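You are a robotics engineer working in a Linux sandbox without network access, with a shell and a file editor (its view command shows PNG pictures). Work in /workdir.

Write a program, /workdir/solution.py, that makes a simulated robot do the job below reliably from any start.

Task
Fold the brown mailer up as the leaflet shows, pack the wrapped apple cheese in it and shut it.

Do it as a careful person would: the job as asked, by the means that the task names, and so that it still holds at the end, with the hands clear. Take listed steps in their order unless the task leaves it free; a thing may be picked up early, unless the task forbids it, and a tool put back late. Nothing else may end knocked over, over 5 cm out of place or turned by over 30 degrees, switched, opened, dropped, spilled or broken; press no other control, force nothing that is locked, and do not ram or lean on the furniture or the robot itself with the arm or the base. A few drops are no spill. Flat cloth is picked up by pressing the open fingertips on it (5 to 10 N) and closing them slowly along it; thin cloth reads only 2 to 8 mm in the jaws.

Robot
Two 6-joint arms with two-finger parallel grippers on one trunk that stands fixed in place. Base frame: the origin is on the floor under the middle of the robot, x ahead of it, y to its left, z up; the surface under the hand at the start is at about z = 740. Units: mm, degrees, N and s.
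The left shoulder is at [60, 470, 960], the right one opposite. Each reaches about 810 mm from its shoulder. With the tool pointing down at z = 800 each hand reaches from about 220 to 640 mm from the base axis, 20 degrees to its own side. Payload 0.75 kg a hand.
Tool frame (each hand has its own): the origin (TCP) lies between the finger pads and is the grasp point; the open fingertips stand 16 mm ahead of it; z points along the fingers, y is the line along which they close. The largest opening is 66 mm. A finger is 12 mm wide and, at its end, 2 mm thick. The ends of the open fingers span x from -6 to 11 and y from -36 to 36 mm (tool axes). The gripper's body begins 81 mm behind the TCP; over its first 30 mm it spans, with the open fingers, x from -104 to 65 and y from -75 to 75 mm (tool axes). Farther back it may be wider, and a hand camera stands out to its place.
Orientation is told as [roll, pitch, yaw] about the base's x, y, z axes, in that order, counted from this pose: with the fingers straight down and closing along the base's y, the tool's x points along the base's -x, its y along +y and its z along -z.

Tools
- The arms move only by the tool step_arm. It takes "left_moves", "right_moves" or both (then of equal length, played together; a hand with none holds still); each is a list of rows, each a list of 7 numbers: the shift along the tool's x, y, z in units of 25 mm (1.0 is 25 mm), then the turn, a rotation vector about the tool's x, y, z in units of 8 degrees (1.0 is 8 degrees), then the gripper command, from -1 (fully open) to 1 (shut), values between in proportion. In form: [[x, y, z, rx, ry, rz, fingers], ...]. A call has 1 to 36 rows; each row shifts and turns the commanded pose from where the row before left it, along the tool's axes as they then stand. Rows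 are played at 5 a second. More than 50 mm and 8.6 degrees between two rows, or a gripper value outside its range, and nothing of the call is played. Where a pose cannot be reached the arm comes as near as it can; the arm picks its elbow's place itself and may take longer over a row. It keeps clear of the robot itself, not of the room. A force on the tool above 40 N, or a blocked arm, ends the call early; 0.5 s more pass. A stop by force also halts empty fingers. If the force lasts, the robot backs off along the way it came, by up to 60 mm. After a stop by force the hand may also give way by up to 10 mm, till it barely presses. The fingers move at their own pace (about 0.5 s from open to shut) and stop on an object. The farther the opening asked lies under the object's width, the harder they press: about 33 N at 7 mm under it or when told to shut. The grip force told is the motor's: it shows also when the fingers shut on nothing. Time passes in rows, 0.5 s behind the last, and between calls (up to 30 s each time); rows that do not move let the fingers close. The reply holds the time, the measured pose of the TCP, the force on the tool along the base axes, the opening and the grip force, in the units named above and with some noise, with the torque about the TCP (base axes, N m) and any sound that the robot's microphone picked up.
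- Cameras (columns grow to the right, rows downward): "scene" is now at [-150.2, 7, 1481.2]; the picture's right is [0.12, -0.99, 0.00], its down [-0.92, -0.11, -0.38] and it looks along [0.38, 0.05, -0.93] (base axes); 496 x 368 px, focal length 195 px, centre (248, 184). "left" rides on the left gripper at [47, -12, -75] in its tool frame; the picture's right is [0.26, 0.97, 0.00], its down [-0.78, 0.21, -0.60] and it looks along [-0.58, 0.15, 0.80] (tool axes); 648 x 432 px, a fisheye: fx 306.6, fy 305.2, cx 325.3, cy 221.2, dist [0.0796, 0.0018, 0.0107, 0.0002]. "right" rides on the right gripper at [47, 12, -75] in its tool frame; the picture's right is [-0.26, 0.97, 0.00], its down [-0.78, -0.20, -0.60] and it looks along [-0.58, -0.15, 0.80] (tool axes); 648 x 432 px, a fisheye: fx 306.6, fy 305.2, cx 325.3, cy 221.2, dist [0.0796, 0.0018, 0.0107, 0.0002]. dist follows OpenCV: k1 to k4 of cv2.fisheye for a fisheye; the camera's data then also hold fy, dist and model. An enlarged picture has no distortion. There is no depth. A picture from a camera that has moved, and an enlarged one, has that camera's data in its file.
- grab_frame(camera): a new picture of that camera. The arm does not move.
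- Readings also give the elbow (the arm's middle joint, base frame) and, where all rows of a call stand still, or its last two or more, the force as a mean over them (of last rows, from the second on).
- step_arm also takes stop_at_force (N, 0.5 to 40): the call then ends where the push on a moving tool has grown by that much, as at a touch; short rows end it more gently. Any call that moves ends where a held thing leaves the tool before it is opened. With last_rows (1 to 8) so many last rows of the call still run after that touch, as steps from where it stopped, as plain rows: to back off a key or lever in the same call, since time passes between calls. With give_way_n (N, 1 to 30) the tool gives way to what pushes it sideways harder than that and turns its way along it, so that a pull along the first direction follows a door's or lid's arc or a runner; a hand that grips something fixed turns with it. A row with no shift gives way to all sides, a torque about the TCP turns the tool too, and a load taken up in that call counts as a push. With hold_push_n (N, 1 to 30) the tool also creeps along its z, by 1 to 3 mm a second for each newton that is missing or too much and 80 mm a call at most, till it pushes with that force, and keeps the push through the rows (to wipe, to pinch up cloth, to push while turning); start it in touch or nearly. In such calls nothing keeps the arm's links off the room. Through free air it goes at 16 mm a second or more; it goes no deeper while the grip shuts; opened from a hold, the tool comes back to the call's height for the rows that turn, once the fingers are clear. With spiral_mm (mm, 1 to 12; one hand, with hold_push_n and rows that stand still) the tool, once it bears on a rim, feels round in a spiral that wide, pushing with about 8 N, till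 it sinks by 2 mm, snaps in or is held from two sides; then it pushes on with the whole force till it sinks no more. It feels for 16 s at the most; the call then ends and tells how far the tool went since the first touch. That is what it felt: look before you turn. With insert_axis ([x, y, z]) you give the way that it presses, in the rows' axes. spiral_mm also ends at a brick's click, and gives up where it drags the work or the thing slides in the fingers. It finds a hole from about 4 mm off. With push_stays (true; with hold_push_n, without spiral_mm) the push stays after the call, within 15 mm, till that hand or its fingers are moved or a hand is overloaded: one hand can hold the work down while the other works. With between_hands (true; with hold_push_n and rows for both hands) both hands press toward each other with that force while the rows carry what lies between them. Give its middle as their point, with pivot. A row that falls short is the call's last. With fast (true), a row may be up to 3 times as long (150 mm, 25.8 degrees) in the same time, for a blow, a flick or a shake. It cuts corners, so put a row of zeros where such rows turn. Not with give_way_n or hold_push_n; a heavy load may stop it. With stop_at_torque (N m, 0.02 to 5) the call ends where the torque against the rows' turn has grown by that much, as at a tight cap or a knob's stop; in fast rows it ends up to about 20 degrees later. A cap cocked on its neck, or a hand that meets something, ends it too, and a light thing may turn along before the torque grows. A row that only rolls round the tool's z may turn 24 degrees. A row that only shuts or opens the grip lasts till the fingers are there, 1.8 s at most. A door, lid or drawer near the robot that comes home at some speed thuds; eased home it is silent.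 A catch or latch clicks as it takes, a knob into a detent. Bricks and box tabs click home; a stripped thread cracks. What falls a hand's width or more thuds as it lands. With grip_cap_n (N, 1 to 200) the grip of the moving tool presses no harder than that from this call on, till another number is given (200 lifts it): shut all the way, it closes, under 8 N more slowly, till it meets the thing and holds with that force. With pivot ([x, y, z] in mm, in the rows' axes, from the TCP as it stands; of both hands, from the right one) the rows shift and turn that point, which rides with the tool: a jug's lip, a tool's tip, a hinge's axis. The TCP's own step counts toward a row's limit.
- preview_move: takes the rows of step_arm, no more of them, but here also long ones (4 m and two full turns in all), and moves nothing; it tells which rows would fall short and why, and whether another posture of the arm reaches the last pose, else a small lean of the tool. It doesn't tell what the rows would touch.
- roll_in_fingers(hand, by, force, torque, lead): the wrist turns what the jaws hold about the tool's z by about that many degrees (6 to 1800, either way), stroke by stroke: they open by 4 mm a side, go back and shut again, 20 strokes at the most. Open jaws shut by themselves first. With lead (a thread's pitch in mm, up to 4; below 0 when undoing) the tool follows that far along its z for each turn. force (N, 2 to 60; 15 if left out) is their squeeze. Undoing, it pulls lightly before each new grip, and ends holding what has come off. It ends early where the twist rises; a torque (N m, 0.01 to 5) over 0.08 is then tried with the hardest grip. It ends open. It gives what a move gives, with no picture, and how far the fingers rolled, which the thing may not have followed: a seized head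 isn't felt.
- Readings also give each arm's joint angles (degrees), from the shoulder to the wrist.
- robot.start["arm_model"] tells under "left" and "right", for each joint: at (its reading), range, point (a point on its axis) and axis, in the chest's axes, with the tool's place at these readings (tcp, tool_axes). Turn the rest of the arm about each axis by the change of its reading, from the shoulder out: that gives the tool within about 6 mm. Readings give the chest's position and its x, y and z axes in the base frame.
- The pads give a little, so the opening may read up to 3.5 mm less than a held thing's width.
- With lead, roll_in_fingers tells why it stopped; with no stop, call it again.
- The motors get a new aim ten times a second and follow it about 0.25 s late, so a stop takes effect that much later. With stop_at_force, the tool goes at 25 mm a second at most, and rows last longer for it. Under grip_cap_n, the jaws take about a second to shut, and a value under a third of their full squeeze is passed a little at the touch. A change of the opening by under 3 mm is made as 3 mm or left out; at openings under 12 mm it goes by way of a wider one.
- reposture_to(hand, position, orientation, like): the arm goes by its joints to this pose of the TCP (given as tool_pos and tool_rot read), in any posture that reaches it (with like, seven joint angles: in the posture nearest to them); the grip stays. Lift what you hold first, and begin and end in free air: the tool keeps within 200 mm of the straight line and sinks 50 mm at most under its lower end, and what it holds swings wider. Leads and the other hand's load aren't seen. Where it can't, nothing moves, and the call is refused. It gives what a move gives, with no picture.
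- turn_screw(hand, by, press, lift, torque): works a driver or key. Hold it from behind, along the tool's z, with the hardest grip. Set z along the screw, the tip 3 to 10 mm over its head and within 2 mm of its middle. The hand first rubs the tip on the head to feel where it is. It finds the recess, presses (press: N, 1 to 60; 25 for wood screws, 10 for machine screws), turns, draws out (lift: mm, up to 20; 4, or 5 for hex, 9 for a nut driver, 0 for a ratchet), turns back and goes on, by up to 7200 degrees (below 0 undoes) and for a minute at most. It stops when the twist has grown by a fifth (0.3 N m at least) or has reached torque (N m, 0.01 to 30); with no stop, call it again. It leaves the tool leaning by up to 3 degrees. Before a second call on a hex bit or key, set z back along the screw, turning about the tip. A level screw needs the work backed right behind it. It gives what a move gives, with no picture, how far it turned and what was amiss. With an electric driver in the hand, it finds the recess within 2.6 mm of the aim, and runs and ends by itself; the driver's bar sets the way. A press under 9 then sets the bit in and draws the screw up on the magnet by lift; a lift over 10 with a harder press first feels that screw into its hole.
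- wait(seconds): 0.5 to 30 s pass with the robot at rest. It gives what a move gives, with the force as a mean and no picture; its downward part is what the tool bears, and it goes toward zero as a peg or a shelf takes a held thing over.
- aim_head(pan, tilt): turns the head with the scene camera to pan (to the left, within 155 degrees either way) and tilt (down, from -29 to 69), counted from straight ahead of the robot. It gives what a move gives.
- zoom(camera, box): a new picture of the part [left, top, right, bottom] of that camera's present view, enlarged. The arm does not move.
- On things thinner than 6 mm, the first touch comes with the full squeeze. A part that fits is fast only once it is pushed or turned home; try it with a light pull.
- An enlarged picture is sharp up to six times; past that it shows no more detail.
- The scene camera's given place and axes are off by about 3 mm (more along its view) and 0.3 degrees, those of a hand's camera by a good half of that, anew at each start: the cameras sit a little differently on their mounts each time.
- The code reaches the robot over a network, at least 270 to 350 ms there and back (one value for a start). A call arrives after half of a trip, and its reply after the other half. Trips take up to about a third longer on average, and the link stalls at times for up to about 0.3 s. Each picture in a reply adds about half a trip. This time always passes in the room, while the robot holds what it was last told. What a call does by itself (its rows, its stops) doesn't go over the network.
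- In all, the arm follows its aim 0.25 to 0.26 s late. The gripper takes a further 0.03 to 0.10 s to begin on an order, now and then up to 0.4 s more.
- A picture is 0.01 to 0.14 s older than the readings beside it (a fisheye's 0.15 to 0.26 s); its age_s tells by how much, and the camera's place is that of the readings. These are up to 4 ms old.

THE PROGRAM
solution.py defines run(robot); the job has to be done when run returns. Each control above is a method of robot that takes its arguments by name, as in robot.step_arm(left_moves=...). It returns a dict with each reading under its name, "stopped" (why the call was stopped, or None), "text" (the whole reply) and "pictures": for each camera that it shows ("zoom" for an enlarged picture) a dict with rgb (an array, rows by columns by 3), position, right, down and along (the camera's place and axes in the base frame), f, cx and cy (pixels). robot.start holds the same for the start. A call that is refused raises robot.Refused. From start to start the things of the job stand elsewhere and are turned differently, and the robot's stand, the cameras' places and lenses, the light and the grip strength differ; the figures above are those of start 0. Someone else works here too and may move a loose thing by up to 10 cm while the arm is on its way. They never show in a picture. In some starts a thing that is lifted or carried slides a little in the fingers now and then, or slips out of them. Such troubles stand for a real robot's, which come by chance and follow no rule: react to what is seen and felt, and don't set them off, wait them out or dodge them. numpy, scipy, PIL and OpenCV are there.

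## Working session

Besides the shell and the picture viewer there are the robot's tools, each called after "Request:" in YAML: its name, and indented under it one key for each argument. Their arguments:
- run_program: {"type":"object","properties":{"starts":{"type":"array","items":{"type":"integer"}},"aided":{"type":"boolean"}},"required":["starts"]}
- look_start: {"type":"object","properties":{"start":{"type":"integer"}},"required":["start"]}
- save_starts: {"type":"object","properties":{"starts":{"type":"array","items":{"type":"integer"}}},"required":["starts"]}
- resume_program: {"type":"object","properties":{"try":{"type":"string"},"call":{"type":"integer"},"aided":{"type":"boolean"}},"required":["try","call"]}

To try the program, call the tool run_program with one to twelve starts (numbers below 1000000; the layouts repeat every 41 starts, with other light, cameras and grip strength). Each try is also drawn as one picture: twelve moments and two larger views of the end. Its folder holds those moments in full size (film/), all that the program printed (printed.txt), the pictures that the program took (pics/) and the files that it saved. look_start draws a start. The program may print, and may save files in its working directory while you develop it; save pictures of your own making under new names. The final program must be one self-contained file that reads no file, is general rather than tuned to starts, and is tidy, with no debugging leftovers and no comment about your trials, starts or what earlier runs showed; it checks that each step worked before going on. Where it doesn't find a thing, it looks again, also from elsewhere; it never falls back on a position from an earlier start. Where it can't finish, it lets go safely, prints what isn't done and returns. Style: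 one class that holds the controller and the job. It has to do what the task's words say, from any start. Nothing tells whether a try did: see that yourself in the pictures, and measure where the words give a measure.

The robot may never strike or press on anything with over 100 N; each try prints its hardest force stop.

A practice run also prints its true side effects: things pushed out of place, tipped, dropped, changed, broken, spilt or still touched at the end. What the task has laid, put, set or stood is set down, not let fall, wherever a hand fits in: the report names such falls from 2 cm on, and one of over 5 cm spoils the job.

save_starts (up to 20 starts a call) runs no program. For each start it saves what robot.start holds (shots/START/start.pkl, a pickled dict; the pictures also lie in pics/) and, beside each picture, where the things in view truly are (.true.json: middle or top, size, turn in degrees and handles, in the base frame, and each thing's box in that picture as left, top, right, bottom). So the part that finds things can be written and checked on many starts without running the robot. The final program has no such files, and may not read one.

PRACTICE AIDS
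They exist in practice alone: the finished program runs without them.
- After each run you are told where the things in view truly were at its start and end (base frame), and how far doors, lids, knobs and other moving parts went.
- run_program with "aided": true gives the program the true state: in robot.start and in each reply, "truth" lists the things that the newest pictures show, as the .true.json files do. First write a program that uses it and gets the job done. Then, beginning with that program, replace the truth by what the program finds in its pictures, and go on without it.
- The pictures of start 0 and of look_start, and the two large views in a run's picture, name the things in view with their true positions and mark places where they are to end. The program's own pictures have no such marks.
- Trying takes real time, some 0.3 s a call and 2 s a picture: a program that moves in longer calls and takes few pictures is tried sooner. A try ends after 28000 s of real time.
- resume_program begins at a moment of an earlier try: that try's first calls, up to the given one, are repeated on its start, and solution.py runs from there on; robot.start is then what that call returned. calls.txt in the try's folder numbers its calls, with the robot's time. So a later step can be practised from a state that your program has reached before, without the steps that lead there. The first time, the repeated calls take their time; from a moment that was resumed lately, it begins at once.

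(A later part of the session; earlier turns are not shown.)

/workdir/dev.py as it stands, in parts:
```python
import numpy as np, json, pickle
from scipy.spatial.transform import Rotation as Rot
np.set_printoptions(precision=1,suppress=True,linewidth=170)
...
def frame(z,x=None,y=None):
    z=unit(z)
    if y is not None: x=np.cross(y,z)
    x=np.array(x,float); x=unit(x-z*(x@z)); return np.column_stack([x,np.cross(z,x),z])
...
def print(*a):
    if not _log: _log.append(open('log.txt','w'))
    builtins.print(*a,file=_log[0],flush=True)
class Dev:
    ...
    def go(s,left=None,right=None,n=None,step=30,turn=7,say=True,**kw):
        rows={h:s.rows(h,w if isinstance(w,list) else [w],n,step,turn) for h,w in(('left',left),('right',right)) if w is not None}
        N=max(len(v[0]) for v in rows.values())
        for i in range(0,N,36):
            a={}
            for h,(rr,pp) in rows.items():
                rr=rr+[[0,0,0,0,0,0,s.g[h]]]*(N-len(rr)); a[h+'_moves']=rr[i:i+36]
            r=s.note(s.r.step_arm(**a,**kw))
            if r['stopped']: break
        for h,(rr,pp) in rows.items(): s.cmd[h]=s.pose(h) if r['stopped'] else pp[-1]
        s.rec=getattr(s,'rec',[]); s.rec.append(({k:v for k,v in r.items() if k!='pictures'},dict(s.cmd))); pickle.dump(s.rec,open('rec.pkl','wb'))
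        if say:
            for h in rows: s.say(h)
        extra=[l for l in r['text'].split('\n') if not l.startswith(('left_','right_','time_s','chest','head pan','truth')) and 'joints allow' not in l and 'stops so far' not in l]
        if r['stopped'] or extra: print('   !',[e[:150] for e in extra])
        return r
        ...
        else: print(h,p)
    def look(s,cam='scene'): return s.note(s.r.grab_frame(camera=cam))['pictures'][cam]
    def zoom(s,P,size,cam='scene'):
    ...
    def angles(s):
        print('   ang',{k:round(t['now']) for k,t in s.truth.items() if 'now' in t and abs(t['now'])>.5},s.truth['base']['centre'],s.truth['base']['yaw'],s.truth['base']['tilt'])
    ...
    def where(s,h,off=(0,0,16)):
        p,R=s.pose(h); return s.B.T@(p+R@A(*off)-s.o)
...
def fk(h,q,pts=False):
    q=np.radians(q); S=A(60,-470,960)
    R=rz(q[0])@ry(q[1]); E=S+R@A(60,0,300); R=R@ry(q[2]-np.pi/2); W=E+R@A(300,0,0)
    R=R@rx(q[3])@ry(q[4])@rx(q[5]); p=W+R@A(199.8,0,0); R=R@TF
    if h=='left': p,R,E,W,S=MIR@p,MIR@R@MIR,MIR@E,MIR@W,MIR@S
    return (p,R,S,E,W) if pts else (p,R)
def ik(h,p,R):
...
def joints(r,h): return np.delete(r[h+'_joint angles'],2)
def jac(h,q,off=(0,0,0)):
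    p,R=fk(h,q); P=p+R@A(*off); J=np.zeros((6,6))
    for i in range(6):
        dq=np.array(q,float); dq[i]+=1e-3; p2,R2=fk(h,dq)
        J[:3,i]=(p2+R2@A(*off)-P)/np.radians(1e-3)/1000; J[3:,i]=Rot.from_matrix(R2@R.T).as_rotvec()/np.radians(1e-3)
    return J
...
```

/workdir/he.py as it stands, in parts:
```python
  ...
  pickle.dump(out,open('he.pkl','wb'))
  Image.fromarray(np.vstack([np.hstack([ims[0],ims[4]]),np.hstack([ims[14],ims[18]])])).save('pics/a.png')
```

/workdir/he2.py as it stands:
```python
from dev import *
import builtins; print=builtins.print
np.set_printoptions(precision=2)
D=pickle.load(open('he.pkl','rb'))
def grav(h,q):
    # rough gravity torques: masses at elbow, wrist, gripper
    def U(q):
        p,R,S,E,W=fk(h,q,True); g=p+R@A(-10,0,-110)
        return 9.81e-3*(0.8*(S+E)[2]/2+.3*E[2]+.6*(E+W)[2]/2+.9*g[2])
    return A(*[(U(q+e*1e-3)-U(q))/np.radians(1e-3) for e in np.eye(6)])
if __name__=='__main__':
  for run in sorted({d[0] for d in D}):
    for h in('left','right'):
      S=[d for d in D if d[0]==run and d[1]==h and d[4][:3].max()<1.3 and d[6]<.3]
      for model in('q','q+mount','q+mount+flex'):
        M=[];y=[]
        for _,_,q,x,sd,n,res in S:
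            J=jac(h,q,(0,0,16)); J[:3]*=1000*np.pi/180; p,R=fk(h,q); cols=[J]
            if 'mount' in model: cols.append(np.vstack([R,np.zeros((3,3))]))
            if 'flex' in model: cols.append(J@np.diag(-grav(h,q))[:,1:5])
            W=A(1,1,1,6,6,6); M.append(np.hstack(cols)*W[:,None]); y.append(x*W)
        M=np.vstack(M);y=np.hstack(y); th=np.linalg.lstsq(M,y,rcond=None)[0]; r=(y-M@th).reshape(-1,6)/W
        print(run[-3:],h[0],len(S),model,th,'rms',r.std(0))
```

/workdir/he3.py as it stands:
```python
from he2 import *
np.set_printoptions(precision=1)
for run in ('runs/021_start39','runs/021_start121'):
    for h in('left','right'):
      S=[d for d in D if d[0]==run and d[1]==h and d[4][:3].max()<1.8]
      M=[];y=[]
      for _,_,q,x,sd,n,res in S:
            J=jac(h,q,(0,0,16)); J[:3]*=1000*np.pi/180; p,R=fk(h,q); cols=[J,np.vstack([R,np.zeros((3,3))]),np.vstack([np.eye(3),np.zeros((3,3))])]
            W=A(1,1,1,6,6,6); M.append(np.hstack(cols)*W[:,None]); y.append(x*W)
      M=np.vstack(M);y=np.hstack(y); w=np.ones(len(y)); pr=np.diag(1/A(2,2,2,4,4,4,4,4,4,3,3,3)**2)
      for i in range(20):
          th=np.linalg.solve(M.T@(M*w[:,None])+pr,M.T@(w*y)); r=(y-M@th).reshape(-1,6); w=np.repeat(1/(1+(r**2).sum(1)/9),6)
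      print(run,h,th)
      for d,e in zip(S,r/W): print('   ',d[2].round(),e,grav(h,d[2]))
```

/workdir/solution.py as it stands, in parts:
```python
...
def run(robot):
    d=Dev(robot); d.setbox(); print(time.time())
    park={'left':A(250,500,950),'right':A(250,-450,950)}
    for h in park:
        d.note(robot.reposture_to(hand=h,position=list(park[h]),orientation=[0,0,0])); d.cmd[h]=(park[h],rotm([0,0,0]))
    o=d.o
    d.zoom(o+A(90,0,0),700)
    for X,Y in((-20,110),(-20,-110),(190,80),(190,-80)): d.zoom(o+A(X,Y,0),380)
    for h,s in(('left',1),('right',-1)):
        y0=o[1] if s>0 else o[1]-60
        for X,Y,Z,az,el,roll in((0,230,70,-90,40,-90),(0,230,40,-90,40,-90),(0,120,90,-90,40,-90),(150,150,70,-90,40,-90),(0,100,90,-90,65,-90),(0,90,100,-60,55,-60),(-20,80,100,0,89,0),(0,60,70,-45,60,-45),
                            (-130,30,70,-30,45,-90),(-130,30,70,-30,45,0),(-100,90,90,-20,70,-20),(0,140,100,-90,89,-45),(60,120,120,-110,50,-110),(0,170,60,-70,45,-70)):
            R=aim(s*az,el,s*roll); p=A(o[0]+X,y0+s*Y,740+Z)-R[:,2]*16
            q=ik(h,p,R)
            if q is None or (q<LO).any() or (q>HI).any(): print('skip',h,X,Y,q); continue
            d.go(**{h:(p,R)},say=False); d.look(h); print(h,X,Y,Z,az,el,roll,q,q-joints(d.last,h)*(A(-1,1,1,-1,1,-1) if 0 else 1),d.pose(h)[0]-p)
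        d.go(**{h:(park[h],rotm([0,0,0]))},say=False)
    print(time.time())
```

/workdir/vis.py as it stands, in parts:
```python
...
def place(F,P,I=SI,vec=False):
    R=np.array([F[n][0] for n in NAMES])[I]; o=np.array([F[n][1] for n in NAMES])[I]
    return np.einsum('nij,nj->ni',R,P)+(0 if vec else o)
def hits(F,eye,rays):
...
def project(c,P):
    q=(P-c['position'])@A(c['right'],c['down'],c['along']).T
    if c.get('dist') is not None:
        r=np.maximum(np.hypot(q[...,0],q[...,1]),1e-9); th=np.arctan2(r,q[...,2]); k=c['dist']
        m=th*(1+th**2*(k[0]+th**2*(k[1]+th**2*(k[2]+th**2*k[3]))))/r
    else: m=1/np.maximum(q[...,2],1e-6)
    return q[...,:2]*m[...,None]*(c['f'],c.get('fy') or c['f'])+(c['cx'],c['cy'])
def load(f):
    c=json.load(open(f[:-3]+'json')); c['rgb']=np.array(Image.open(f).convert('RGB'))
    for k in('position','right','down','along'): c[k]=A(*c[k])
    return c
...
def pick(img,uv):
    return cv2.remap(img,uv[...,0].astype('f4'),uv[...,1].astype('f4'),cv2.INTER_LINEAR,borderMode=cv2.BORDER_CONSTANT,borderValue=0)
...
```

```bash
cd /workdir
cat > fr.py <<'E'
from he2 import *
import glob
np.set_printoptions(precision=2)
rows=[]
for run in sorted(glob.glob('runs/021*')):
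    rec=pickle.load(open(run+'/rec.pkl','rb'))
    for h,o in(('left',0),('right',15)):
        pq=None
        for i in range(8):
            r,c=rec[o+i]; q=joints(r,h); qc=ik(h,*c[h])
            if pq is not None and not(h=='right' and i==1): rows.append((run[-3:],h,q,qc-q,qc-pq,grav(h,q)))
            pq=qc
for j in range(6):
    print('joint',j+1)
    for run in('t39','t80','121'):
        print(' ',run,' '.join(f"{r[5][j]:.1f}{'+' if r[4][j]>0 else '-'}{min(abs(r[4][j]),9):.0f}:{r[3][j]:.1f}" for r in rows if r[0]==run))
r=rec[3][0]; print(fk('left',joints(r,'left'))[0],r['left_tool_pos'],r['left_joint angles'],r['text'])
E
python3 fr.py | cut -c1-400 | head -50
```

```text
joint 1
  t39 0.0-0:-0.0 0.0+9:0.3 0.0-9:-0.3 0.0+9:0.3 0.0+6:0.3 0.0+9:0.3 0.0+1:0.4 0.0+9:0.3 0.0-9:0.0 0.0+9:0.1 0.0+7:0.4 0.0+3:0.3 0.0+3:0.2
  t80 0.0-0:-0.1 0.0+9:0.2 0.0-9:-0.3 0.0+9:0.4 0.0+6:0.3 0.0+9:0.4 0.0+1:0.3 0.0+9:0.3 0.0-9:0.3 0.0+9:0.2 0.0+7:0.3 0.0+3:0.4 0.0+3:0.2
  121 0.0-0:0.3 0.0+9:0.4 0.0-9:-0.2 0.0+9:0.1 0.0+6:0.4 0.0+9:0.2 0.0+1:0.5 0.0+9:0.2 0.0-9:0.0 0.0+9:0.3 0.0+7:0.4 0.0+3:0.2 0.0+3:0.4
joint 2
  t39 -4.8+7:0.0 -4.7-9:-1.0 -7.1+9:-0.1 -4.9-9:-1.4 -4.2-6:-1.4 -5.5+9:-0.3 -4.9-2:-0.5 -6.4-3:-1.4 -8.1+9:-0.3 -7.2-9:-2.0 -6.7-5:-1.8 -8.2+9:-0.3 -7.5-6:-2.0
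  t80 -4.8+7:-0.4 -4.7-9:-0.7 -7.1+9:-0.8 -5.0-9:-1.6 -4.2-6:-1.3 -5.5+9:-0.3 -4.9-2:-0.6 -6.4-3:-1.3 -8.1+9:-0.3 -7.2-9:-2.1 -6.7-5:-2.0 -8.2+9:-0.2 -7.5-6:-1.9
  121 -4.8+7:-0.4 -4.7-9:-1.3 -7.1+9:-0.3 -4.9-9:-1.3 -4.2-6:-1.2 -5.5+9:-0.3 -4.9-2:-0.4 -6.4-3:-1.4 -8.1+9:-0.6 -7.2-9:-1.9 -6.7-5:-1.7 -8.2+9:-0.5 -7.5-6:-1.8
joint 3
  t39 -0.9-1:-0.7 -1.7-0:-0.7 -2.4-9:-1.1 -2.5+9:-0.0 -2.5+9:0.1 -2.8-9:-1.0 -2.4+9:0.2 -2.4-9:-1.1 -2.9-9:-1.3 -3.0+9:-0.7 -3.0+9:0.2 -3.3-9:-1.5 -3.0+9:0.1
  t80 -0.9-1:-1.1 -1.7-0:-0.7 -2.4-9:-0.5 -2.6+9:0.4 -2.5+9:0.2 -2.8-9:-0.8 -2.4+9:0.3 -2.4-9:-1.2 -2.9-9:-1.4 -3.0+9:-0.6 -3.0+9:0.4 -3.3-9:-1.6 -3.0+9:0.3
  121 -0.9-1:-0.5 -1.7-0:-0.6 -2.4-9:-0.9 -2.6+9:-0.0 -2.5+9:0.2 -2.8-9:-1.0 -2.4+9:0.3 -2.5-9:-0.7 -2.9-9:-0.7 -3.0+9:-0.6 -3.0+9:-0.0 -3.3-9:-1.1 -3.0+9:0.1
joint 4
  t39 0.2+4:0.0 0.2+9:0.3 0.4-9:-0.2 0.2-9:-0.2 0.1+9:0.4 -0.1-9:-0.1 -0.1-9:-2.7 0.2-5:-0.2 0.4-9:-0.2 0.1-9:-0.6 -0.0-9:-2.1 -0.1-4:-0.1 -0.2-9:-0.6
  t80 0.2+4:-0.7 0.2+9:0.6 0.4-9:-0.2 0.2-9:-0.2 0.1+9:1.3 -0.1-9:-0.2 -0.1-9:-1.8 0.2-5:-0.3 0.4-9:-0.3 0.1-9:-0.8 -0.0-9:-2.1 -0.1-4:-0.1 -0.2-9:-0.9
  121 0.2+4:0.2 0.2+9:0.4 0.4-9:-0.1 0.2-9:-0.1 0.1+9:2.1 -0.1-9:-0.2 -0.1-9:-3.4 0.2-5:0.2 0.4-9:0.1 0.1-9:-0.2 -0.0-9:-1.6 -0.1-4:-0.1 -0.2-9:-1.7
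joint 5
  t39 0.6-2:0.1 0.5-6:0.1 0.4+9:0.4 -0.1-9:-0.3 -0.0-9:-0.2 -0.1+9:0.4 -0.4-9:-0.5 0.4-9:-0.1 0.2+9:0.4 -0.2-9:0.3 -0.5-9:-0.5 -0.0+9:0.7 -0.3-9:-0.5
  t80 0.6-2:0.6 0.5-6:0.2 0.4+9:0.7 -0.1-9:-0.3 -0.1-9:-0.2 -0.1+9:0.2 -0.4-9:-0.8 0.4-9:-0.3 0.2+9:-0.0 -0.2-9:0.4 -0.5-9:-0.6 -0.0+9:0.7 -0.3-9:-0.7
  121 0.6-2:-0.0 0.5-6:-0.1 0.4+9:0.2 -0.1-9:-0.1 -0.1-9:-0.5 -0.1+9:0.4 -0.4-9:-0.7 0.3-9:0.0 0.2+9:0.3 -0.2-9:-0.1 -0.5-9:-0.3 -0.0+9:0.4 -0.3-9:-0.3
joint 6
  t39 -0.1-7:-0.3 -0.1+9:0.3 -0.1+9:0.4 -0.0+9:0.4 -0.0-9:0.1 0.0+9:0.3 -0.0+9:2.8 -0.1+9:0.7 -0.1+9:0.6 -0.0+9:0.9 -0.0+9:2.2 0.0+6:0.4 -0.0+9:0.4
  t80 -0.1-7:0.5 -0.1+9:-0.2 -0.1+9:0.5 -0.0+9:0.6 -0.0-9:-1.4 0.0+9:0.5 -0.0+9:1.6 -0.1+9:0.9 -0.1+9:1.1 -0.0+9:1.0 -0.0+9:1.9 0.0+6:0.7 -0.0+9:0.4
  121 -0.1-7:-0.3 -0.1+9:0.5 -0.1+9:0.4 -0.0+9:0.0 -0.0-9:-1.3 0.0+9:0.2 -0.0+9:3.5 -0.1+9:0.1 -0.1+9:0.2 -0.0+9:0.4 -0.0+9:1.8 0.0+6:0.4 -0.0+9:1.7
[465.64 277.96 811.54] [465.2, 278.0, 811.7] [5.6, 34.5, 0.0, 106.2, 64.6, 57.1, -40.4] time_s: 16.5
left_tool_pos: [465.2, 278.0, 811.7]
left_tool_rot: [-49.6, 0.7, -0.1]
left_contact_force: [-6.5, 0.2, 2.2]
left_wrist_torque: [0.01, -0.1, 0.04]
left_width: 66.1
left_grip_force: 0.1
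left_joint angles: [5.6, 34.5, 0.0, 106.2, 64.6, 57.1, -40.4]
left_elbow: [277.8, 449.0, 1173.0]
right_tool_pos: [247.9, -449.6, 947.0]
right_tool_rot: [-0.1, 0.7, 0.2]
right_contact_force: [2.8, 2.6, -0.1]
right_wrist_torque: [0.03, 0.04, -0.04]
right_width: 66.1
right_grip_force: 0.1
right_joint angles: [6.2, -28.2, 0.0, 138.8, 0.0, 70.1, 5.9]
right_elbow: [-28.8, -479.8, 1253.0]
left joints allow a turn about the tool's z of: [130.0, -210.0]
chest position: [0.0, 0.0, 960.1]
chest axes: [[1.0, 0.0, 0.0], [0.0, 1.0, 0.0], [0.0, 0.0, 1.0]]
head pan, tilt: [-3.2, 66.3]
```

```bash
cd /workdir
cat > top.py <<'E'
from vis import *
import sys
ims=[]
for s in range(int(sys.argv[1]),int(sys.argv[2])):
    c=load(f'shots/{s}/pics/000_scene.png'); X,Y=np.meshgrid(np.arange(900,100,-4.),np.arange(700,-700,-4.),indexing='ij')
    o=pick(c['rgb'],project(c,np.stack([X,Y,740+0*X],-1)))
    for x in range(200,900,100): o[(900-x)//4,::4]=(255,0,255) if x==600 else (255,255,0)
    for y in range(-600,700,200): o[::4,(700-y)//4]=(255,0,255) if y==0 else (255,255,0)
    cv2.putText(o,str(s),(2,14),0,.5,(255,0,0),2); ims.append(o)
while len(ims)%5: ims.append(ims[0]*0)
Image.fromarray(np.vstack([np.hstack(ims[i:i+5]) for i in range(0,len(ims),5)])).save('pics/a.png')
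E
python3 top.py 0 25
```

```text
(no output)
```

View /workdir/pics/a.png

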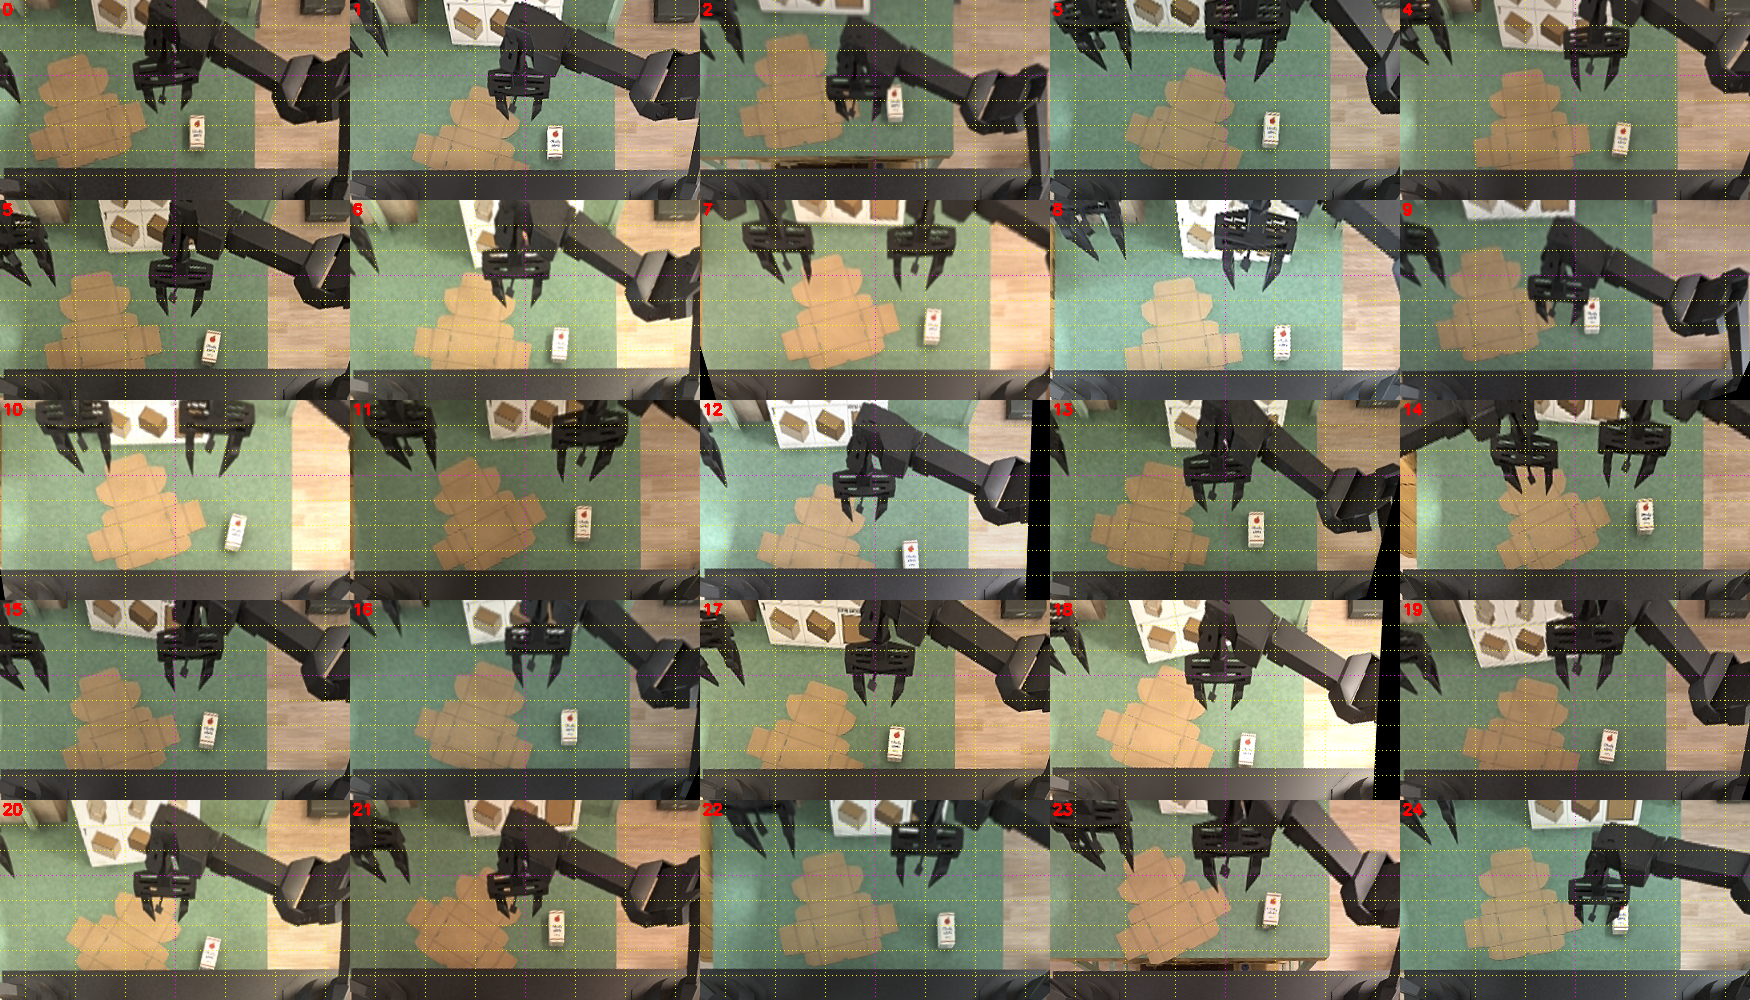

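```bash
cd /workdir
cat > core.py <<'E'
"""Fold a roll-end mailer, pack the cheese in it and shut it, with two soft-jointed arms."""
import cv2
import numpy as np
from scipy.spatial.transform import Rotation

LEFT, RIGHT = 1, -1
HAND = {LEFT: 'left', RIGHT: 'right'}
TABLE = 740.0                 # height of the table top
HALF = 1.4                    # half the card's thickness
TIP = 16.0                    # from the TCP to the fingertips
OPEN = 66.0                   # largest opening of the fingers


def vec(*values):
    return np.array(values, float)


def turn(x, y, z):
    """Rotation matrix of a rotation vector in degrees."""
    return Rotation.from_rotvec([x, y, z], degrees=True).as_matrix()


def turn_of(matrix):
    return Rotation.from_matrix(matrix).as_rotvec(degrees=True)


def polar(angle):
    return vec(np.cos(np.radians(angle)), np.sin(np.radians(angle)))


# ---------------------------------------------------------------- the arms

DOWN = np.diag([-1.0, 1.0, -1.0])
JOINT_AXES = vec((0, 0, 1), (0, 1, 0), (0, 1, 0), (1, 0, 0), (0, 1, 0), (1, 0, 0))
JOINT_STEPS = vec((60, -470, 960), (0, 0, 0), (60, 0, 300), (300, 0, 0), (0, 0, 0), (0, 0, 0))
FLANGE = vec((0, 0, 1), (0, 1, 0), (-1, 0, 0))
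WRIST_TO_TCP = 199.8
JOINT_LOW = vec(-170, -100, 8, -170, 4, -170)
JOINT_HIGH = vec(170, 68, 174, 170, 122, 170)
STIFFNESS = np.radians(vec(65, 230, 230, 60, 90, 15))            # N m per degree
CALIBRATION_SPREAD = vec(1, 1, 1, 3, 3, 4, 5, 5, 5, 2, 2, 2)     # joint zeros, shift of the arm, shift of its camera


def mirror(side):
    """Takes what is written for the left hand to the given hand."""
    return np.diag([1.0, side, 1.0])


def aim(azimuth, dip, roll=0, lean=0):
    """Tool axes pointing to azimuth, dip below level, rolled about z, then leant about the closing line."""
    return turn(0, 0, azimuth) @ turn(0, dip - 90, 0) @ DOWN @ turn(0, 0, roll) @ turn(0, lean, 0)


def arm_chain(side, joints):
    """TCP, tool axes, and the origin and axis of each joint."""
    point, axes, origins, hinges = np.zeros(3), np.eye(3), [], []
    rotations = Rotation.from_rotvec(JOINT_AXES * (joints - vec(0, 0, 90, 0, 0, 0))[:, None], degrees=True)
    for step, axis, rotation in zip(JOINT_STEPS, JOINT_AXES, rotations.as_matrix()):
        point = point + axes @ step
        origins.append(point)
        hinges.append(axes @ axis)
        axes = axes @ rotation
    flip = mirror(-side)
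    return (flip @ (point + axes[:, 0] * WRIST_TO_TCP), flip @ axes @ FLANGE @ flip,
            origins @ flip, -side * (hinges @ flip))


def arm_joints(side, point, axes):
    """Joint angles for a tool pose, or None where the arm does not reach it."""
    flip = mirror(-side)
    axes = flip @ axes @ flip
    wrist = flip @ point - axes[:, 2] * WRIST_TO_TCP - JOINT_STEPS[0]
    upper, fore = np.linalg.norm(JOINT_STEPS[2]), JOINT_STEPS[3, 0]
    cosine = (wrist @ wrist - upper ** 2 - fore ** 2) / (2 * upper * fore)
    if abs(cosine) > 1:
        return None
    bend, crook = np.arccos(cosine), np.arctan2(JOINT_STEPS[2, 0], JOINT_STEPS[2, 2])
    lift = np.arctan2(np.hypot(*wrist[:2]), wrist[2]) - np.arctan2(fore * np.sin(bend), upper + fore * cosine)
    first = np.degrees([np.arctan2(wrist[1], wrist[0]), lift - crook, bend + crook])
    rest = (turn(0, 0, first[0]) @ turn(0, first[1] + first[2] - 90, 0)).T @ axes @ FLANGE.T
    joints = np.r_[first, np.degrees([np.arctan2(rest[1, 0], -rest[2, 0]), np.arccos(np.clip(rest[0, 0], -1, 1)),
                                      np.arctan2(rest[0, 1], rest[0, 2])])]
    return joints if (joints > JOINT_LOW).all() and (joints < JOINT_HIGH).all() else None


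def servo_lead(side, joints, sense, force):
    """How far the joints' aim must lead them against sag, friction and a force exerted by the fingertips."""
    point, axes, origins, hinges = arm_chain(side, joints)

    def torque(at, load):
        return np.cross(hinges, at - origins) @ load / 1000

    weight = (torque(origins[2], vec(0, 0, 9.8)) * (np.arange(6) < 2) + torque(origins[3], vec(0, 0, 2.9))
              + torque(point + axes @ vec(-10, 0, -110), vec(0, 0, 8.8)))
    friction = vec(0.3, 0.1 * abs(weight[1]), 0.62, 0.25, 0.3, 0.4)
    return (weight * vec(0, 0.15, 0.16, 0.4, 0.4, 0) + friction * sense
            + torque(point + axes[:, 2] * TIP, force) / STIFFNESS)


# ---------------------------------------------------------------- the blank
# Mailer frame: origin under the middle of the base, x toward the lid, y to the left.

def cut_blank():
    """For each panel: its parent, a point and the axis of its crease, and its outline in the flat blank."""
    def whole(half):
        return half + [(x, -y) for x, y in half[::-1]]

    panels = {
        'base': (None, (0, 0, 0), (0, 0, 1), whole([(-61.5, 98.2), (61.5, 98.2)])),
        'front': ('base', (-61.5, 0, 0), (0, 1, 0),
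                  whole([(-113.5, 1), (-116.5, 8), (-124.5, 11.5), (-124.5, 95), (-61.5, 95)])),
        'back': ('base', (61.5, 0, 0), (0, -1, 0), whole([(61.5, 95), (124.4, 95)])),
        'lid': ('back', (124.4, 0, 0), (0, -1, 0), whole([(124.4, 87), (244.1, 87)])),
        'tuck': ('lid', (244.1, 0, 0), (0, -1, 0),
                 whole([(244.1, 82.5), (284, 82.5), (293, 80), (299.6, 73.5), (302, 64.5)]))}
    ear = [(65, 95), (65, 148), (68.5, 152), (107, 152), (120, 128), (122, 95)]
    flaps = [
        ('front ear', 'front', [(-x, y) for x, y in ear]),
        ('back ear', 'back', ear),
        ('outer', 'base', [(-63, 98.2), (-63, 161.4), (63, 161.4), (63, 98.2)]),
        ('top', '{} outer', [(-58.5, 161.4), (-58.5, 168.1), (58.5, 168.1), (58.5, 161.4)]),
        ('inner', '{} top', [(-58.5, 168.1), (-56, 229), (-45, 229), (-43, 232), (-22, 232), (-20, 229), (20, 229),
                             (22, 232), (43, 232), (45, 229), (56, 229), (58.5, 168.1)]),
        ('wing', 'lid', [(126.4, 87), (128.4, 95), (133.4, 105), (141.3, 115), (152.5, 125), (178.5, 141),
                         (219.5, 141), (238, 87)])]
    for side, hand in HAND.items():
        for name, parent, outline in flaps:
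            panels[f'{hand} {name}'] = (parent.format(hand), (0, side * outline[0][1], 0), (side, 0, 0),
                                        [(x, side * y) for x, y in outline])
    return panels


def trace_blank():
    """Points along all panel edges with their outward normals and panels, and a stencil of each panel."""
    points, normals, owners, stencils = [], [], [], []
    for index, (_, _, _, outline) in enumerate(BLANK.values()):
        outline = vec(*outline)
        if cv2.contourArea(outline.astype('f4'), True) < 0:
            outline = outline[::-1]
        stencil = np.zeros(STENCIL_SIZE, np.uint8)
        cv2.fillPoly(stencil, [np.round((outline + STENCIL_ORIGIN)[:, ::-1] * 32).astype('i4')], 1, shift=4)
        stencils.append(stencil)
        for start, end in zip(outline, np.roll(outline, -1, 0)):
            length = np.linalg.norm(end - start)
            count = int(length / 5)
            for share in (np.arange(count) + 0.5) / max(count, 1):
                points.append([*(start + share * (end - start)), 0])
                normals.append(np.cross([*(end - start), 0], (0, 0, 1)) / length)
                owners.append(index)
    return vec(*points), vec(*normals), np.array(owners), stencils


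BLANK = cut_blank()
PANELS = list(BLANK)
STENCIL_ORIGIN, STENCIL_SIZE = vec(140, 250), (920, 1000)       # two cells to the millimetre
EDGE_POINTS, EDGE_NORMALS, EDGE_PANELS, STENCILS = trace_blank()


def panel_frames(mailer):
    """Axes and origins that take each panel from the flat blank to where it is; mailer holds place and angles."""
    axes, origins = [], []
    for name, (parent, point, axis, _) in BLANK.items():
        if parent is None:
            axes.append(turn(0, 0, mailer['heading']))
            origins.append(vec(mailer['x'], mailer['y'], TABLE + HALF))
        else:
            above, fold = PANELS.index(parent), turn(*vec(*axis) * mailer.get(name, 0))
            axes.append(axes[above] @ fold)
            origins.append(origins[above] + axes[above] @ (point - fold @ point))
    return vec(*axes), vec(*origins)


def first_hits(frames, eye, targets):
    """For rays from the eye through the targets: the first panel met (-1 for none) and how far before the target."""
    rays = targets - eye
    nearest, met = np.full(len(rays), np.inf), np.full(len(rays), -1)
    for index, (axes, origin) in enumerate(zip(*frames)):
        start, way = (eye - origin) @ axes, rays @ axes
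        share = -start[2] / np.where(abs(way[:, 2]) < 1e-9, 1e-9, way[:, 2])
        cell = np.round((start[:2] + share[:, None] * way[:, :2] + STENCIL_ORIGIN) * 2)
        cell = np.clip(cell, 0, vec(*STENCIL_SIZE) - 1).astype(int)
        hit = (share > 0) & (share < nearest) & (STENCILS[index][cell[:, 0], cell[:, 1]] > 0)
        nearest[hit], met[hit] = share[hit], index
    return met, (1 - nearest) * np.linalg.norm(rays, axis=1)


def panel_edges(frames, eye):
    """The edge points as seen from the eye (on the rim that bounds the card), their normals and tangents."""
    axes, origins = frames[0][EDGE_PANELS], frames[1][EDGE_PANELS]
    points = np.einsum('nij,nj->ni', axes, EDGE_POINTS) + origins
    normals, faces = np.einsum('nij,nj->ni', axes, EDGE_NORMALS), axes[:, :, 2]
    rim = -np.sign(((points - eye) * faces).sum(1) * ((points - eye) * normals).sum(1))
    return points + HALF * rim[:, None] * faces, normals, np.cross(faces, normals)


# ---------------------------------------------------------------- pictures

def make_view(picture):
    """A picture's camera, with its brightness, redness and the masks of card and of table."""
    rgb = cv2.GaussianBlur(np.asarray(picture['rgb'], 'f4'), (0, 0), 0.8) + 4
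    red, green, blue = rgb.transpose(2, 0, 1)
    redness, yellowness = (red - green) / (red + green), (green - blue) / (green + blue)
    return {'eye': vec(*picture['position']), 'axes': vec(picture['right'], picture['down'], picture['along']).T,
            'focus': vec(picture['f'], picture.get('fy') or picture['f']), 'centre': vec(picture['cx'], picture['cy']),
            'fisheye': picture.get('dist'), 'rgb': rgb, 'light': rgb.mean(2), 'redness': redness,
            'card': ((redness > 0.035) & (yellowness > 0.05)).astype('f4'),
            'table': ((redness < -0.03) & (yellowness > -0.02)).astype('f4')}


def shifted(view, about, change):
    """The view with its camera shifted by change[:3] and turned by change[3:] about a point."""
    rotation = turn(*change[3:])
    return {**view, 'eye': about + change[:3] + rotation @ (view['eye'] - about), 'axes': rotation @ view['axes']}


def project(view, points):
    local = (points - view['eye']) @ view['axes']
    if view['fisheye'] is None:
        scale = 1 / np.maximum(local[..., 2], 1e-3)
    else:
        radius = np.maximum(np.hypot(local[..., 0], local[..., 1]), 1e-9)
        angle = np.arctan2(radius, local[..., 2])
        scale = angle * np.polyval([*view['fisheye'][::-1], 1], angle ** 2) / radius
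    return local[..., :2] * scale[..., None] * view['focus'] + view['centre']


def sample(image, pixels):
    """The image's values at these pixels, zero outside it."""
    grid = np.clip(pixels.reshape(-1, pixels.shape[-2], 2), -9, 9999).astype('f4')
    values = cv2.remap(image, grid, None, cv2.INTER_LINEAR, borderMode=cv2.BORDER_CONSTANT, borderValue=0)
    return values.reshape(pixels.shape[:-1] + image.shape[2:])


def across(view, points, normals, tangents):
    """Pixels of edge points and the picture's unit directions that lead outward across the edge."""
    pixels = project(view, points)
    outward = (project(view, points + tangents * 0.2) - pixels)[:, ::-1] * (1, -1)
    outward *= np.sign(((project(view, points + normals * 0.2) - pixels) * outward).sum(1))[:, None]
    return pixels, outward / (np.linalg.norm(outward, axis=1)[:, None] + 1e-9)


def find_rims(view, inside, pixels, outward, span):
    """Across each edge point: how far off the thing ends and the table begins, and whether it was found."""
    steps = np.arange(-span - 4, span + 4.1, 0.5)
    lines = pixels[:, None] + steps[None, :, None] * outward[:, None]
    thing, table, redness = sample(view[inside], lines), sample(view['table'], lines), sample(view['redness'], lines)
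    strength = np.minimum(thing[:, :-16], table[:, 16:]) * (redness[:, 6:-10] - redness[:, 10:-6])
    best = (strength * np.exp(-0.5 * (steps[8:-8] / span) ** 2)).argmax(1)
    return steps[8:-8][best], strength[np.arange(len(best)), best] > 0.025


def fit_edges(pixels_of, measure, spread, spans, start=None):
    """Fits parameters, held near zero by their spread, so that modelled edges fall on the picture's edges.

    Returns them, their information matrix, and how many edge points agree and were found.
    """
    values = np.zeros(len(spread)) if start is None else vec(*start)
    prior = np.diag(1 / np.square(spread))
    for span in spans:
        chosen, outward, offsets = measure(values, span)
        pixels = pixels_of(values)[chosen]
        slopes = np.stack([((pixels_of(values + 0.01 * unit)[chosen] - pixels) * outward).sum(1) / 0.01
                           for unit in np.eye(len(values))], 1)
        step, noise = np.zeros(len(values)), max(span / 5, 0.8)
        for _ in range(6):
            weights = 0.25 / (noise ** 2 + (offsets - slopes @ step) ** 2)
            information = slopes.T @ (slopes * weights[:, None]) + prior
            step = np.linalg.solve(information, slopes.T @ (weights * offsets) - prior @ values)
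        values = values + step
    return values, information, int((abs(offsets - slopes @ step) < 1.5).sum()), len(offsets)


def fit_camera(view, mailer, about, spread, span):
    """The shift and turn of a camera that lay the mailer's outline on its picture."""
    frames = panel_frames(mailer)
    points, normals, tangents = panel_edges(frames, view['eye'])
    free = first_hits(frames, view['eye'], points + 3 * normals)[0] < 0
    points, normals, tangents = points[free], normals[free], tangents[free]

    def pixels_of(change):
        return project(shifted(view, about, change), points)

    def measure(change, reach):
        pixels, outward = across(shifted(view, about, change), points, normals, tangents)
        offsets, found = find_rims(view, 'card', pixels, outward, reach)
        return found, outward[found], offsets[found]

    spans = [max(round(span * share), 4) for share in (1, 1, 0.8, 0.6, 0.4, 0.25, 0.15, 0.1, 0, 0)]
    return fit_edges(pixels_of, measure, spread, spans)


MAP_CELL = 4.0
MAP_X, MAP_Y = np.meshgrid(np.arange(-100, 1100, MAP_CELL), np.arange(-800, 900, MAP_CELL), indexing='ij')


def table_map(view, mask, height=0):
    """One of the view's masks as seen from straight above."""
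    return sample(view[mask], project(view, np.stack([MAP_X, MAP_Y, np.full_like(MAP_X, TABLE + height)], -1)))


def match_blank(view):
    """Where the flat blank lies, roughly, and how well it matches (1 at best)."""
    evidence = table_map(view, 'card') - table_map(view, 'table')
    reach, best = int(330 / MAP_CELL), (-1, None)
    for heading in range(-180, 180, 4):
        shape = np.zeros((2 * reach + 1,) * 2, np.uint8)
        for _, _, _, outline in BLANK.values():
            corners = vec(*outline) @ turn(0, 0, heading)[:2, :2].T / MAP_CELL + reach
            cv2.fillPoly(shape, [np.round(corners[:, ::-1]).astype('i4')], 1)
        border = cv2.dilate(shape, np.ones((11, 11), np.uint8)) - shape
        pattern = (shape / shape.sum() - border / border.sum()).astype('f4') / 2
        score = cv2.filter2D(evidence, -1, pattern, borderType=cv2.BORDER_CONSTANT)
        cell = np.unravel_index(score.argmax(), score.shape)
        if score[cell] > best[0]:
            best = score[cell], {'x': MAP_X[cell], 'y': MAP_Y[cell], 'heading': float(heading)}
    return best[1], best[0]


# ---------------------------------------------------------------- the job

class MailerJob:
    """Controls the two arms and does the job with them."""

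    def __init__(self, robot):
        self.robot = robot
        self.readings = robot.start
        self.scene = make_view(robot.start['pictures']['scene'])
        self.scene_error = (np.zeros(3), np.zeros(6))
        self.mailer = None
        self.calibration = {side: np.zeros(12) for side in HAND}
        self.sightings = {side: [] for side in HAND}
        self.command = {}                                           # pose that each arm was last told
        self.joints = {}                                            # joint angles that each arm is meant to have
        self.sense = {side: np.zeros(6) for side in HAND}           # which way each joint last turned
        self.trim = {side: np.zeros(6) for side in HAND}
        self.load = {side: np.zeros(3) for side in HAND}
        self.opening = {side: OPEN for side in HAND}

    # ------------------------------------------------------------ readings

    def call(self, tool, **arguments):
        reply = getattr(self.robot, tool)(**arguments)
        if 'left_tool_pos' in reply:
            self.readings = reply
        return reply

    def read(self, side, name):
        return np.array(self.readings[f'{HAND[side]}_{name}'], float)

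    def read_pose(self, side):
        return self.read(side, 'tool_pos'), Rotation.from_euler('xyz', self.read(side, 'tool_rot'), True).as_matrix() @ DOWN

    def read_joints(self, side):
        return np.delete(self.read(side, 'joint angles'), 2)

    def true_pose(self, side, joints=None, calibration=None):
        joints = self.read_joints(side) if joints is None else joints
        calibration = self.calibration[side] if calibration is None else calibration
        point, axes = arm_chain(side, joints + calibration[:6])[:2]
        return point + calibration[6:9], axes

    def joints_for(self, side, point, axes):
        joints = arm_joints(side, point - self.calibration[side][6:9], axes)
        if joints is None:
            raise RuntimeError(f'the {HAND[side]} hand cannot reach {np.round(point)}')
        return joints - self.calibration[side][:6]

    # ------------------------------------------------------------ motion

    def to_world(self, side, point):
        """A point of the mailer frame, written for the left side, in the robot's frame."""
        return vec(self.mailer['x'], self.mailer['y'], TABLE) + self.mailer_axes(side) @ point

    def to_mailer(self, side, point):
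        return (point - vec(self.mailer['x'], self.mailer['y'], TABLE)) @ self.mailer_axes(side)

    def mailer_axes(self, side):
        return turn(0, 0, self.mailer['heading']) @ mirror(side)

    def at(self, side, point, axes, opening=0, finger=0, force=(0, 0, 0), free=False):
        """A waypoint that puts a fingertip (1 or -1; 0 for between them) at a point of the mailer frame.

        It is written for the left hand; force is what the tip is to exert; free ones are reached by the joints.
        """
        tool = self.mailer_axes(side) @ axes @ mirror(side)
        tip = vec(0, side * finger * opening / 2, TIP)
        return {'point': self.to_world(side, point) - tool @ tip, 'axes': tool, 'opening': opening,
                'force': self.mailer_axes(side) @ force, 'free': free}

    def fingertip(self, side, finger=0):
        """Where a fingertip truly is, in the mailer frame as written for the left hand."""
        point, axes = self.true_pose(side)
        return self.to_mailer(side, point + axes @ vec(0, side * finger * self.read(side, 'width') / 2, TIP))

    def plan(self, side, way, pace):
        """Joint angles, opening and force for each row of a way."""
        joints, opening, force, steps = self.joints[side], self.opening[side], self.load[side], []
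        for goal in way:
            point, axes = self.true_pose(side, joints)
            end = self.joints_for(side, goal['point'], goal['axes'])
            twist = turn_of(axes.T @ goal['axes'])
            count = 1 + int(max(np.linalg.norm(goal['point'] - point) / pace, np.linalg.norm(twist) / min(6.5, pace / 2),
                                np.linalg.norm(goal['force'] - force) / 5, goal['free'] * abs(end - joints).max() / 9))
            for share in np.arange(1, count + 1) / count:
                between = joints + share * (end - joints) if goal['free'] else self.joints_for(
                    side, point + share * (goal['point'] - point), axes @ turn(*share * twist))
                steps.append((between, opening + share * (goal['opening'] - opening),
                              force + share * (goal['force'] - force)))
            joints, opening, force = end, goal['opening'], goal['force']
        return steps

    def rows_for(self, side, joints, opening, force):
        """The rows (mostly one) that take an arm's command on to these joint angles."""
        self.sense[side] = np.clip(self.sense[side] + (joints - self.joints[side]) / 0.15, -1, 1)
        lead = servo_lead(side, joints, self.sense[side], force) + self.trim[side]
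        point, axes = arm_chain(side, joints + lead)[:2]
        last_point, last_axes = self.command[side]
        twist = turn_of(last_axes.T @ axes)
        count = 1 + int(max(np.linalg.norm(point - last_point) / 48, np.linalg.norm(twist) / 8.4))
        rows = [[*((last_axes @ turn(*twist * index / count)).T @ (point - last_point) / count / 25),
                 *(twist / count / 8), 1 - 2 * opening / OPEN] for index in range(count)]
        self.command[side] = point, axes
        self.joints[side], self.opening[side], self.load[side] = joints, opening, force
        return rows

    def move(self, ways, pace=25, rest=0, **options):
        """Plays a list of waypoints for each hand named; pace is the length of a row. False if it was stopped."""
        plans = {side: self.plan(side, way, pace) for side, way in ways.items()}
        for side in ways:
            self.trim[side] = np.zeros(6)
        return self.play(plans, rest, **options)

    def play(self, plans, rest=0, **options):
        rows = {side: [] for side in plans}
        for index in range(max(map(len, plans.values())) + rest):
            for side, steps in plans.items():
                rows[side] += self.rows_for(side, *steps[min(index, len(steps) - 1)])
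            for side in rows:
                rows[side] += [[0] * 6 + rows[side][-1][6:]] * (max(map(len, rows.values())) - len(rows[side]))
        total = max(map(len, rows.values()))
        for first in range(0, total, 36):
            reply = self.call('step_arm', **options, **{
                HAND[side] + '_moves': np.clip(rows[side][first:first + 36], -9, [9] * 6 + [1]).tolist() for side in rows})
            if reply['stopped'] or 'out of reach' in reply['text']:
                self.resume_from_readings()
                return False
        return True

    def resume_from_readings(self):
        """After a stop the arms are told to stay where they are."""
        for side in HAND:
            self.command[side], self.joints[side] = self.read_pose(side), self.read_joints(side)
            self.load[side], self.trim[side] = np.zeros(3), np.zeros(6)

    def settle(self, *sides, within=1.5):
        """Trims the command of hands in free air until they stand where they are meant to."""
        for _ in range(3):
            plans = {}
            for side in sides:
                meant, found = self.true_pose(side, self.joints[side])[0], self.true_pose(side)[0]
                if np.linalg.norm(meant - found) > within:
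                    miss = self.joints[side] - self.read_joints(side)
                    miss[3::2] = 0
                    self.sense[side] = np.where(abs(miss) > 0.15, np.sign(miss), self.sense[side])
                    self.trim[side] = self.trim[side] + 0.6 * miss
                    plans[side] = [(self.joints[side], self.opening[side], self.load[side])]
            if not plans:
                return
            self.play(plans)

    def reposture(self, side, point, axes):
        """Takes a hand by its joints to a pose as read, which also makes its command known exactly."""
        joints = arm_joints(side, point, axes)
        self.call('reposture_to', hand=HAND[side], position=list(point), like=list(np.insert(joints, 2, 0)),
                  orientation=list(Rotation.from_matrix(axes @ DOWN).as_euler('xyz', True)))
        self.command[side], self.joints[side] = (point, axes), joints
        self.load[side], self.trim[side] = np.zeros(3), np.zeros(6)

    # ------------------------------------------------------------ looking

    def zoom(self, point, size):
        """An enlarged scene picture, size millimetres wide, round a point."""
        middle = project(self.scene, point)
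        half = self.scene['focus'][0] * size / 2 / ((point - self.scene['eye']) @ self.scene['axes'][:, 2]) * vec(1, 0.742)
        limit = vec(*self.scene['light'].shape[::-1])
        middle = np.clip(middle, half, limit - half)
        reply = self.call('zoom', camera='scene', box=[int(value) for value in np.r_[middle - half, middle + half]])
        return shifted(make_view(reply['pictures']['zoom']), *self.scene_error)

    def find_blank(self):
        self.scene = make_view(self.call('grab_frame', camera='scene')['pictures']['scene'])
        self.mailer, score = match_blank(shifted(self.scene, *self.scene_error))
        view = self.zoom(self.to_world(LEFT, (85, 0, 0)), 680)
        about = self.to_world(LEFT, (0, 0, 0))
        change, _, agree, _ = fit_camera(view, self.mailer, about, vec(12, 12, 6, 0.3, 0.3, 4), 14)
        self.mailer = {'x': about[0] - change[0], 'y': about[1] - change[1], 'heading': self.mailer['heading'] - change[5]}
        self.scene_error = self.to_world(LEFT, (0, 0, 0)), self.scene_error[1] + change * vec(0, 0, 1, 1, 1, 0)
        return score, agree

    def hand_view(self, side):
        """A hand's picture, with the camera placed as the calibration has it, and its mount on the tool."""
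        view = make_view(self.call('grab_frame', camera=HAND[side])['pictures'][HAND[side]])
        point, axes = self.read_pose(side)
        mount = (view['eye'] - point) @ axes, axes.T @ view['axes']
        eye, axes = self.camera_pose(side, self.read_joints(side), mount, self.calibration[side])
        return {**view, 'eye': eye, 'axes': axes}, mount

    def camera_pose(self, side, joints, mount, calibration):
        point, axes = self.true_pose(side, joints, calibration)
        return point + axes @ (mount[0] + calibration[9:]), axes @ mount[1]

    def sight(self, side):
        """Finds from the blank in a hand's picture where that hand truly is, and refits the arm's calibration."""
        view, mount = self.hand_view(side)
        about, doubt = self.true_pose(side)[0], 1 / (1 + len(self.sightings[side]))
        change, information, agree, found = fit_camera(view, self.mailer, about, vec(10, 10, 10, 4, 4, 4), 12 + 45 * doubt)
        if agree < 60 or agree < 0.8 * found:
            return False
        seen = shifted(view, about, change)
        spread = np.linalg.inv(information) + np.diag(vec(0.7, 0.7, 0.7, 0.15, 0.15, 0.15) ** 2)
        self.sightings[side].append((self.read_joints(side), mount, seen['eye'], seen['axes'], about - view['eye'],
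                                     np.linalg.inv(np.linalg.cholesky(spread))))
        self.calibration[side] = least_squares(lambda values: self.sighting_errors(side, values), self.calibration[side],
                                               loss='soft_l1', f_scale=2).x
        return True

    def sighting_errors(self, side, calibration):
        errors = [calibration / CALIBRATION_SPREAD]
        for joints, mount, seen_eye, seen_axes, lever, weight in self.sightings[side]:
            eye, axes = self.camera_pose(side, joints, mount, calibration)
            rotation = axes @ seen_axes.T
            errors.append(weight @ np.r_[eye - seen_eye + rotation @ lever - lever, turn_of(rotation)])
        return np.concatenate(errors)
E
sed -i 's/^from scipy.spatial.transform import Rotation/from scipy.optimize import least_squares\nfrom scipy.spatial.transform import Rotation/' core.py
cat > t1.py <<'E'
import core,dev,numpy as np,pickle,json,time
from core import *
np.set_printoptions(precision=2,suppress=True)
q=vec(20,30,110,40,50,-30)
for s in HAND:
    p,R,o,h=arm_chain(s,q); p2,R2=dev.fk(HAND[s],q); print(abs(p-p2).max(),abs(R-R2).max(),arm_joints(s,p,R), abs(np.cross(h,p-o).T/1000-dev.jac(HAND[s],q)[:3]).max(), servo_lead(s,q,0,vec(0,0,0)))
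for s in list(range(46))+[82,83]:
    st=pickle.load(open(f'shots/{s}/start.pkl','rb')); th={t['name']:t for t in json.load(open(f'shots/{s}/pics/000_scene.true.json'))['things']}
    t0=time.time(); m,sc=match_blank(make_view(st['pictures']['scene'])); t=th.get('brown mailer')
    if t: print(s,round(m['x']-t['centre'][0]),round(m['y']-t['centre'][1]),round(m['heading']-t['yaw']-90),round(float(sc),2),end=' | ')
print(time.time()-t0)
E
python3 t1.py
```

```text
1.1368683772161603e-13 2.220446049250313e-16 [ 20.  30. 110.  40.  50. -30.] 3.5217428208389467e-06 [ 0.   -1.   -0.37  0.1   0.06  0.  ]
1.1368683772161603e-13 2.220446049250313e-16 [ 20.  30. 110.  40.  50. -30.] 3.5217428208389467e-06 [ 0.   -1.   -0.37  0.1   0.06  0.  ]
0 6 0 -1 0.79 | 1 -1 3 1 0.61 | 2 14 9 2 0.72 | 3 8 1 -1 0.78 | 4 0 3 0 0.79 | 5 6 3 -2 0.71 | 6 6 2 1 0.69 | 7 7 7 0 0.71 | 8 2 0 0 0.73 | 9 6 12 1 0.82 | 10 4 8 -2 0.74 | 11 5 5 1 0.72 | 12 8 -2 0 0.62 | 13 1 8 0 0.76 | 14 3 3 -2 0.72 | 15 8 8 -2 0.73 | 16 13 5 -1 0.78 | 17 12 3 -1 0.63 | 18 12 4 0 0.66 | 19 10 1 2 0.69 | 20 7 6 -1 0.51 | 21 16 11 1 0.52 | 22 10 10 -1 0.91 | 23 7 2 -2 0.63 | 24 6 -5 2 0.88 | 25 7 2 0 0.78 | 26 1 2 1 0.78 | 27 7 4 -1 0.76 | 28 1 2 1 0.89 | 29 6 3 1 0.83 | 30 9 1 1 0.68 | 31 6 0 2 0.7 | 32 10 4 2 0.69 | 33 3 4 1 0.76 | 34 2 8 -1 0.67 | 35 2 3 -1 0.69 | 36 10 -1 1 0.8 | 37 6 8 -1 0.78 | 38 14 9 -1 0.74 | 39 12 3 -1 0.76 | 40 10 9 0 0.86 | 41 -2 4 -1 0.65 | 42 15 7 1 0.49 | 43 2 1 -2 0.79 | 44 16 1 -1 0.76 | 45 4 7 0 0.8 | 82 2 4 -1 0.84 | 83 -1 3 1 0.6 | 0.5529603958129883
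```

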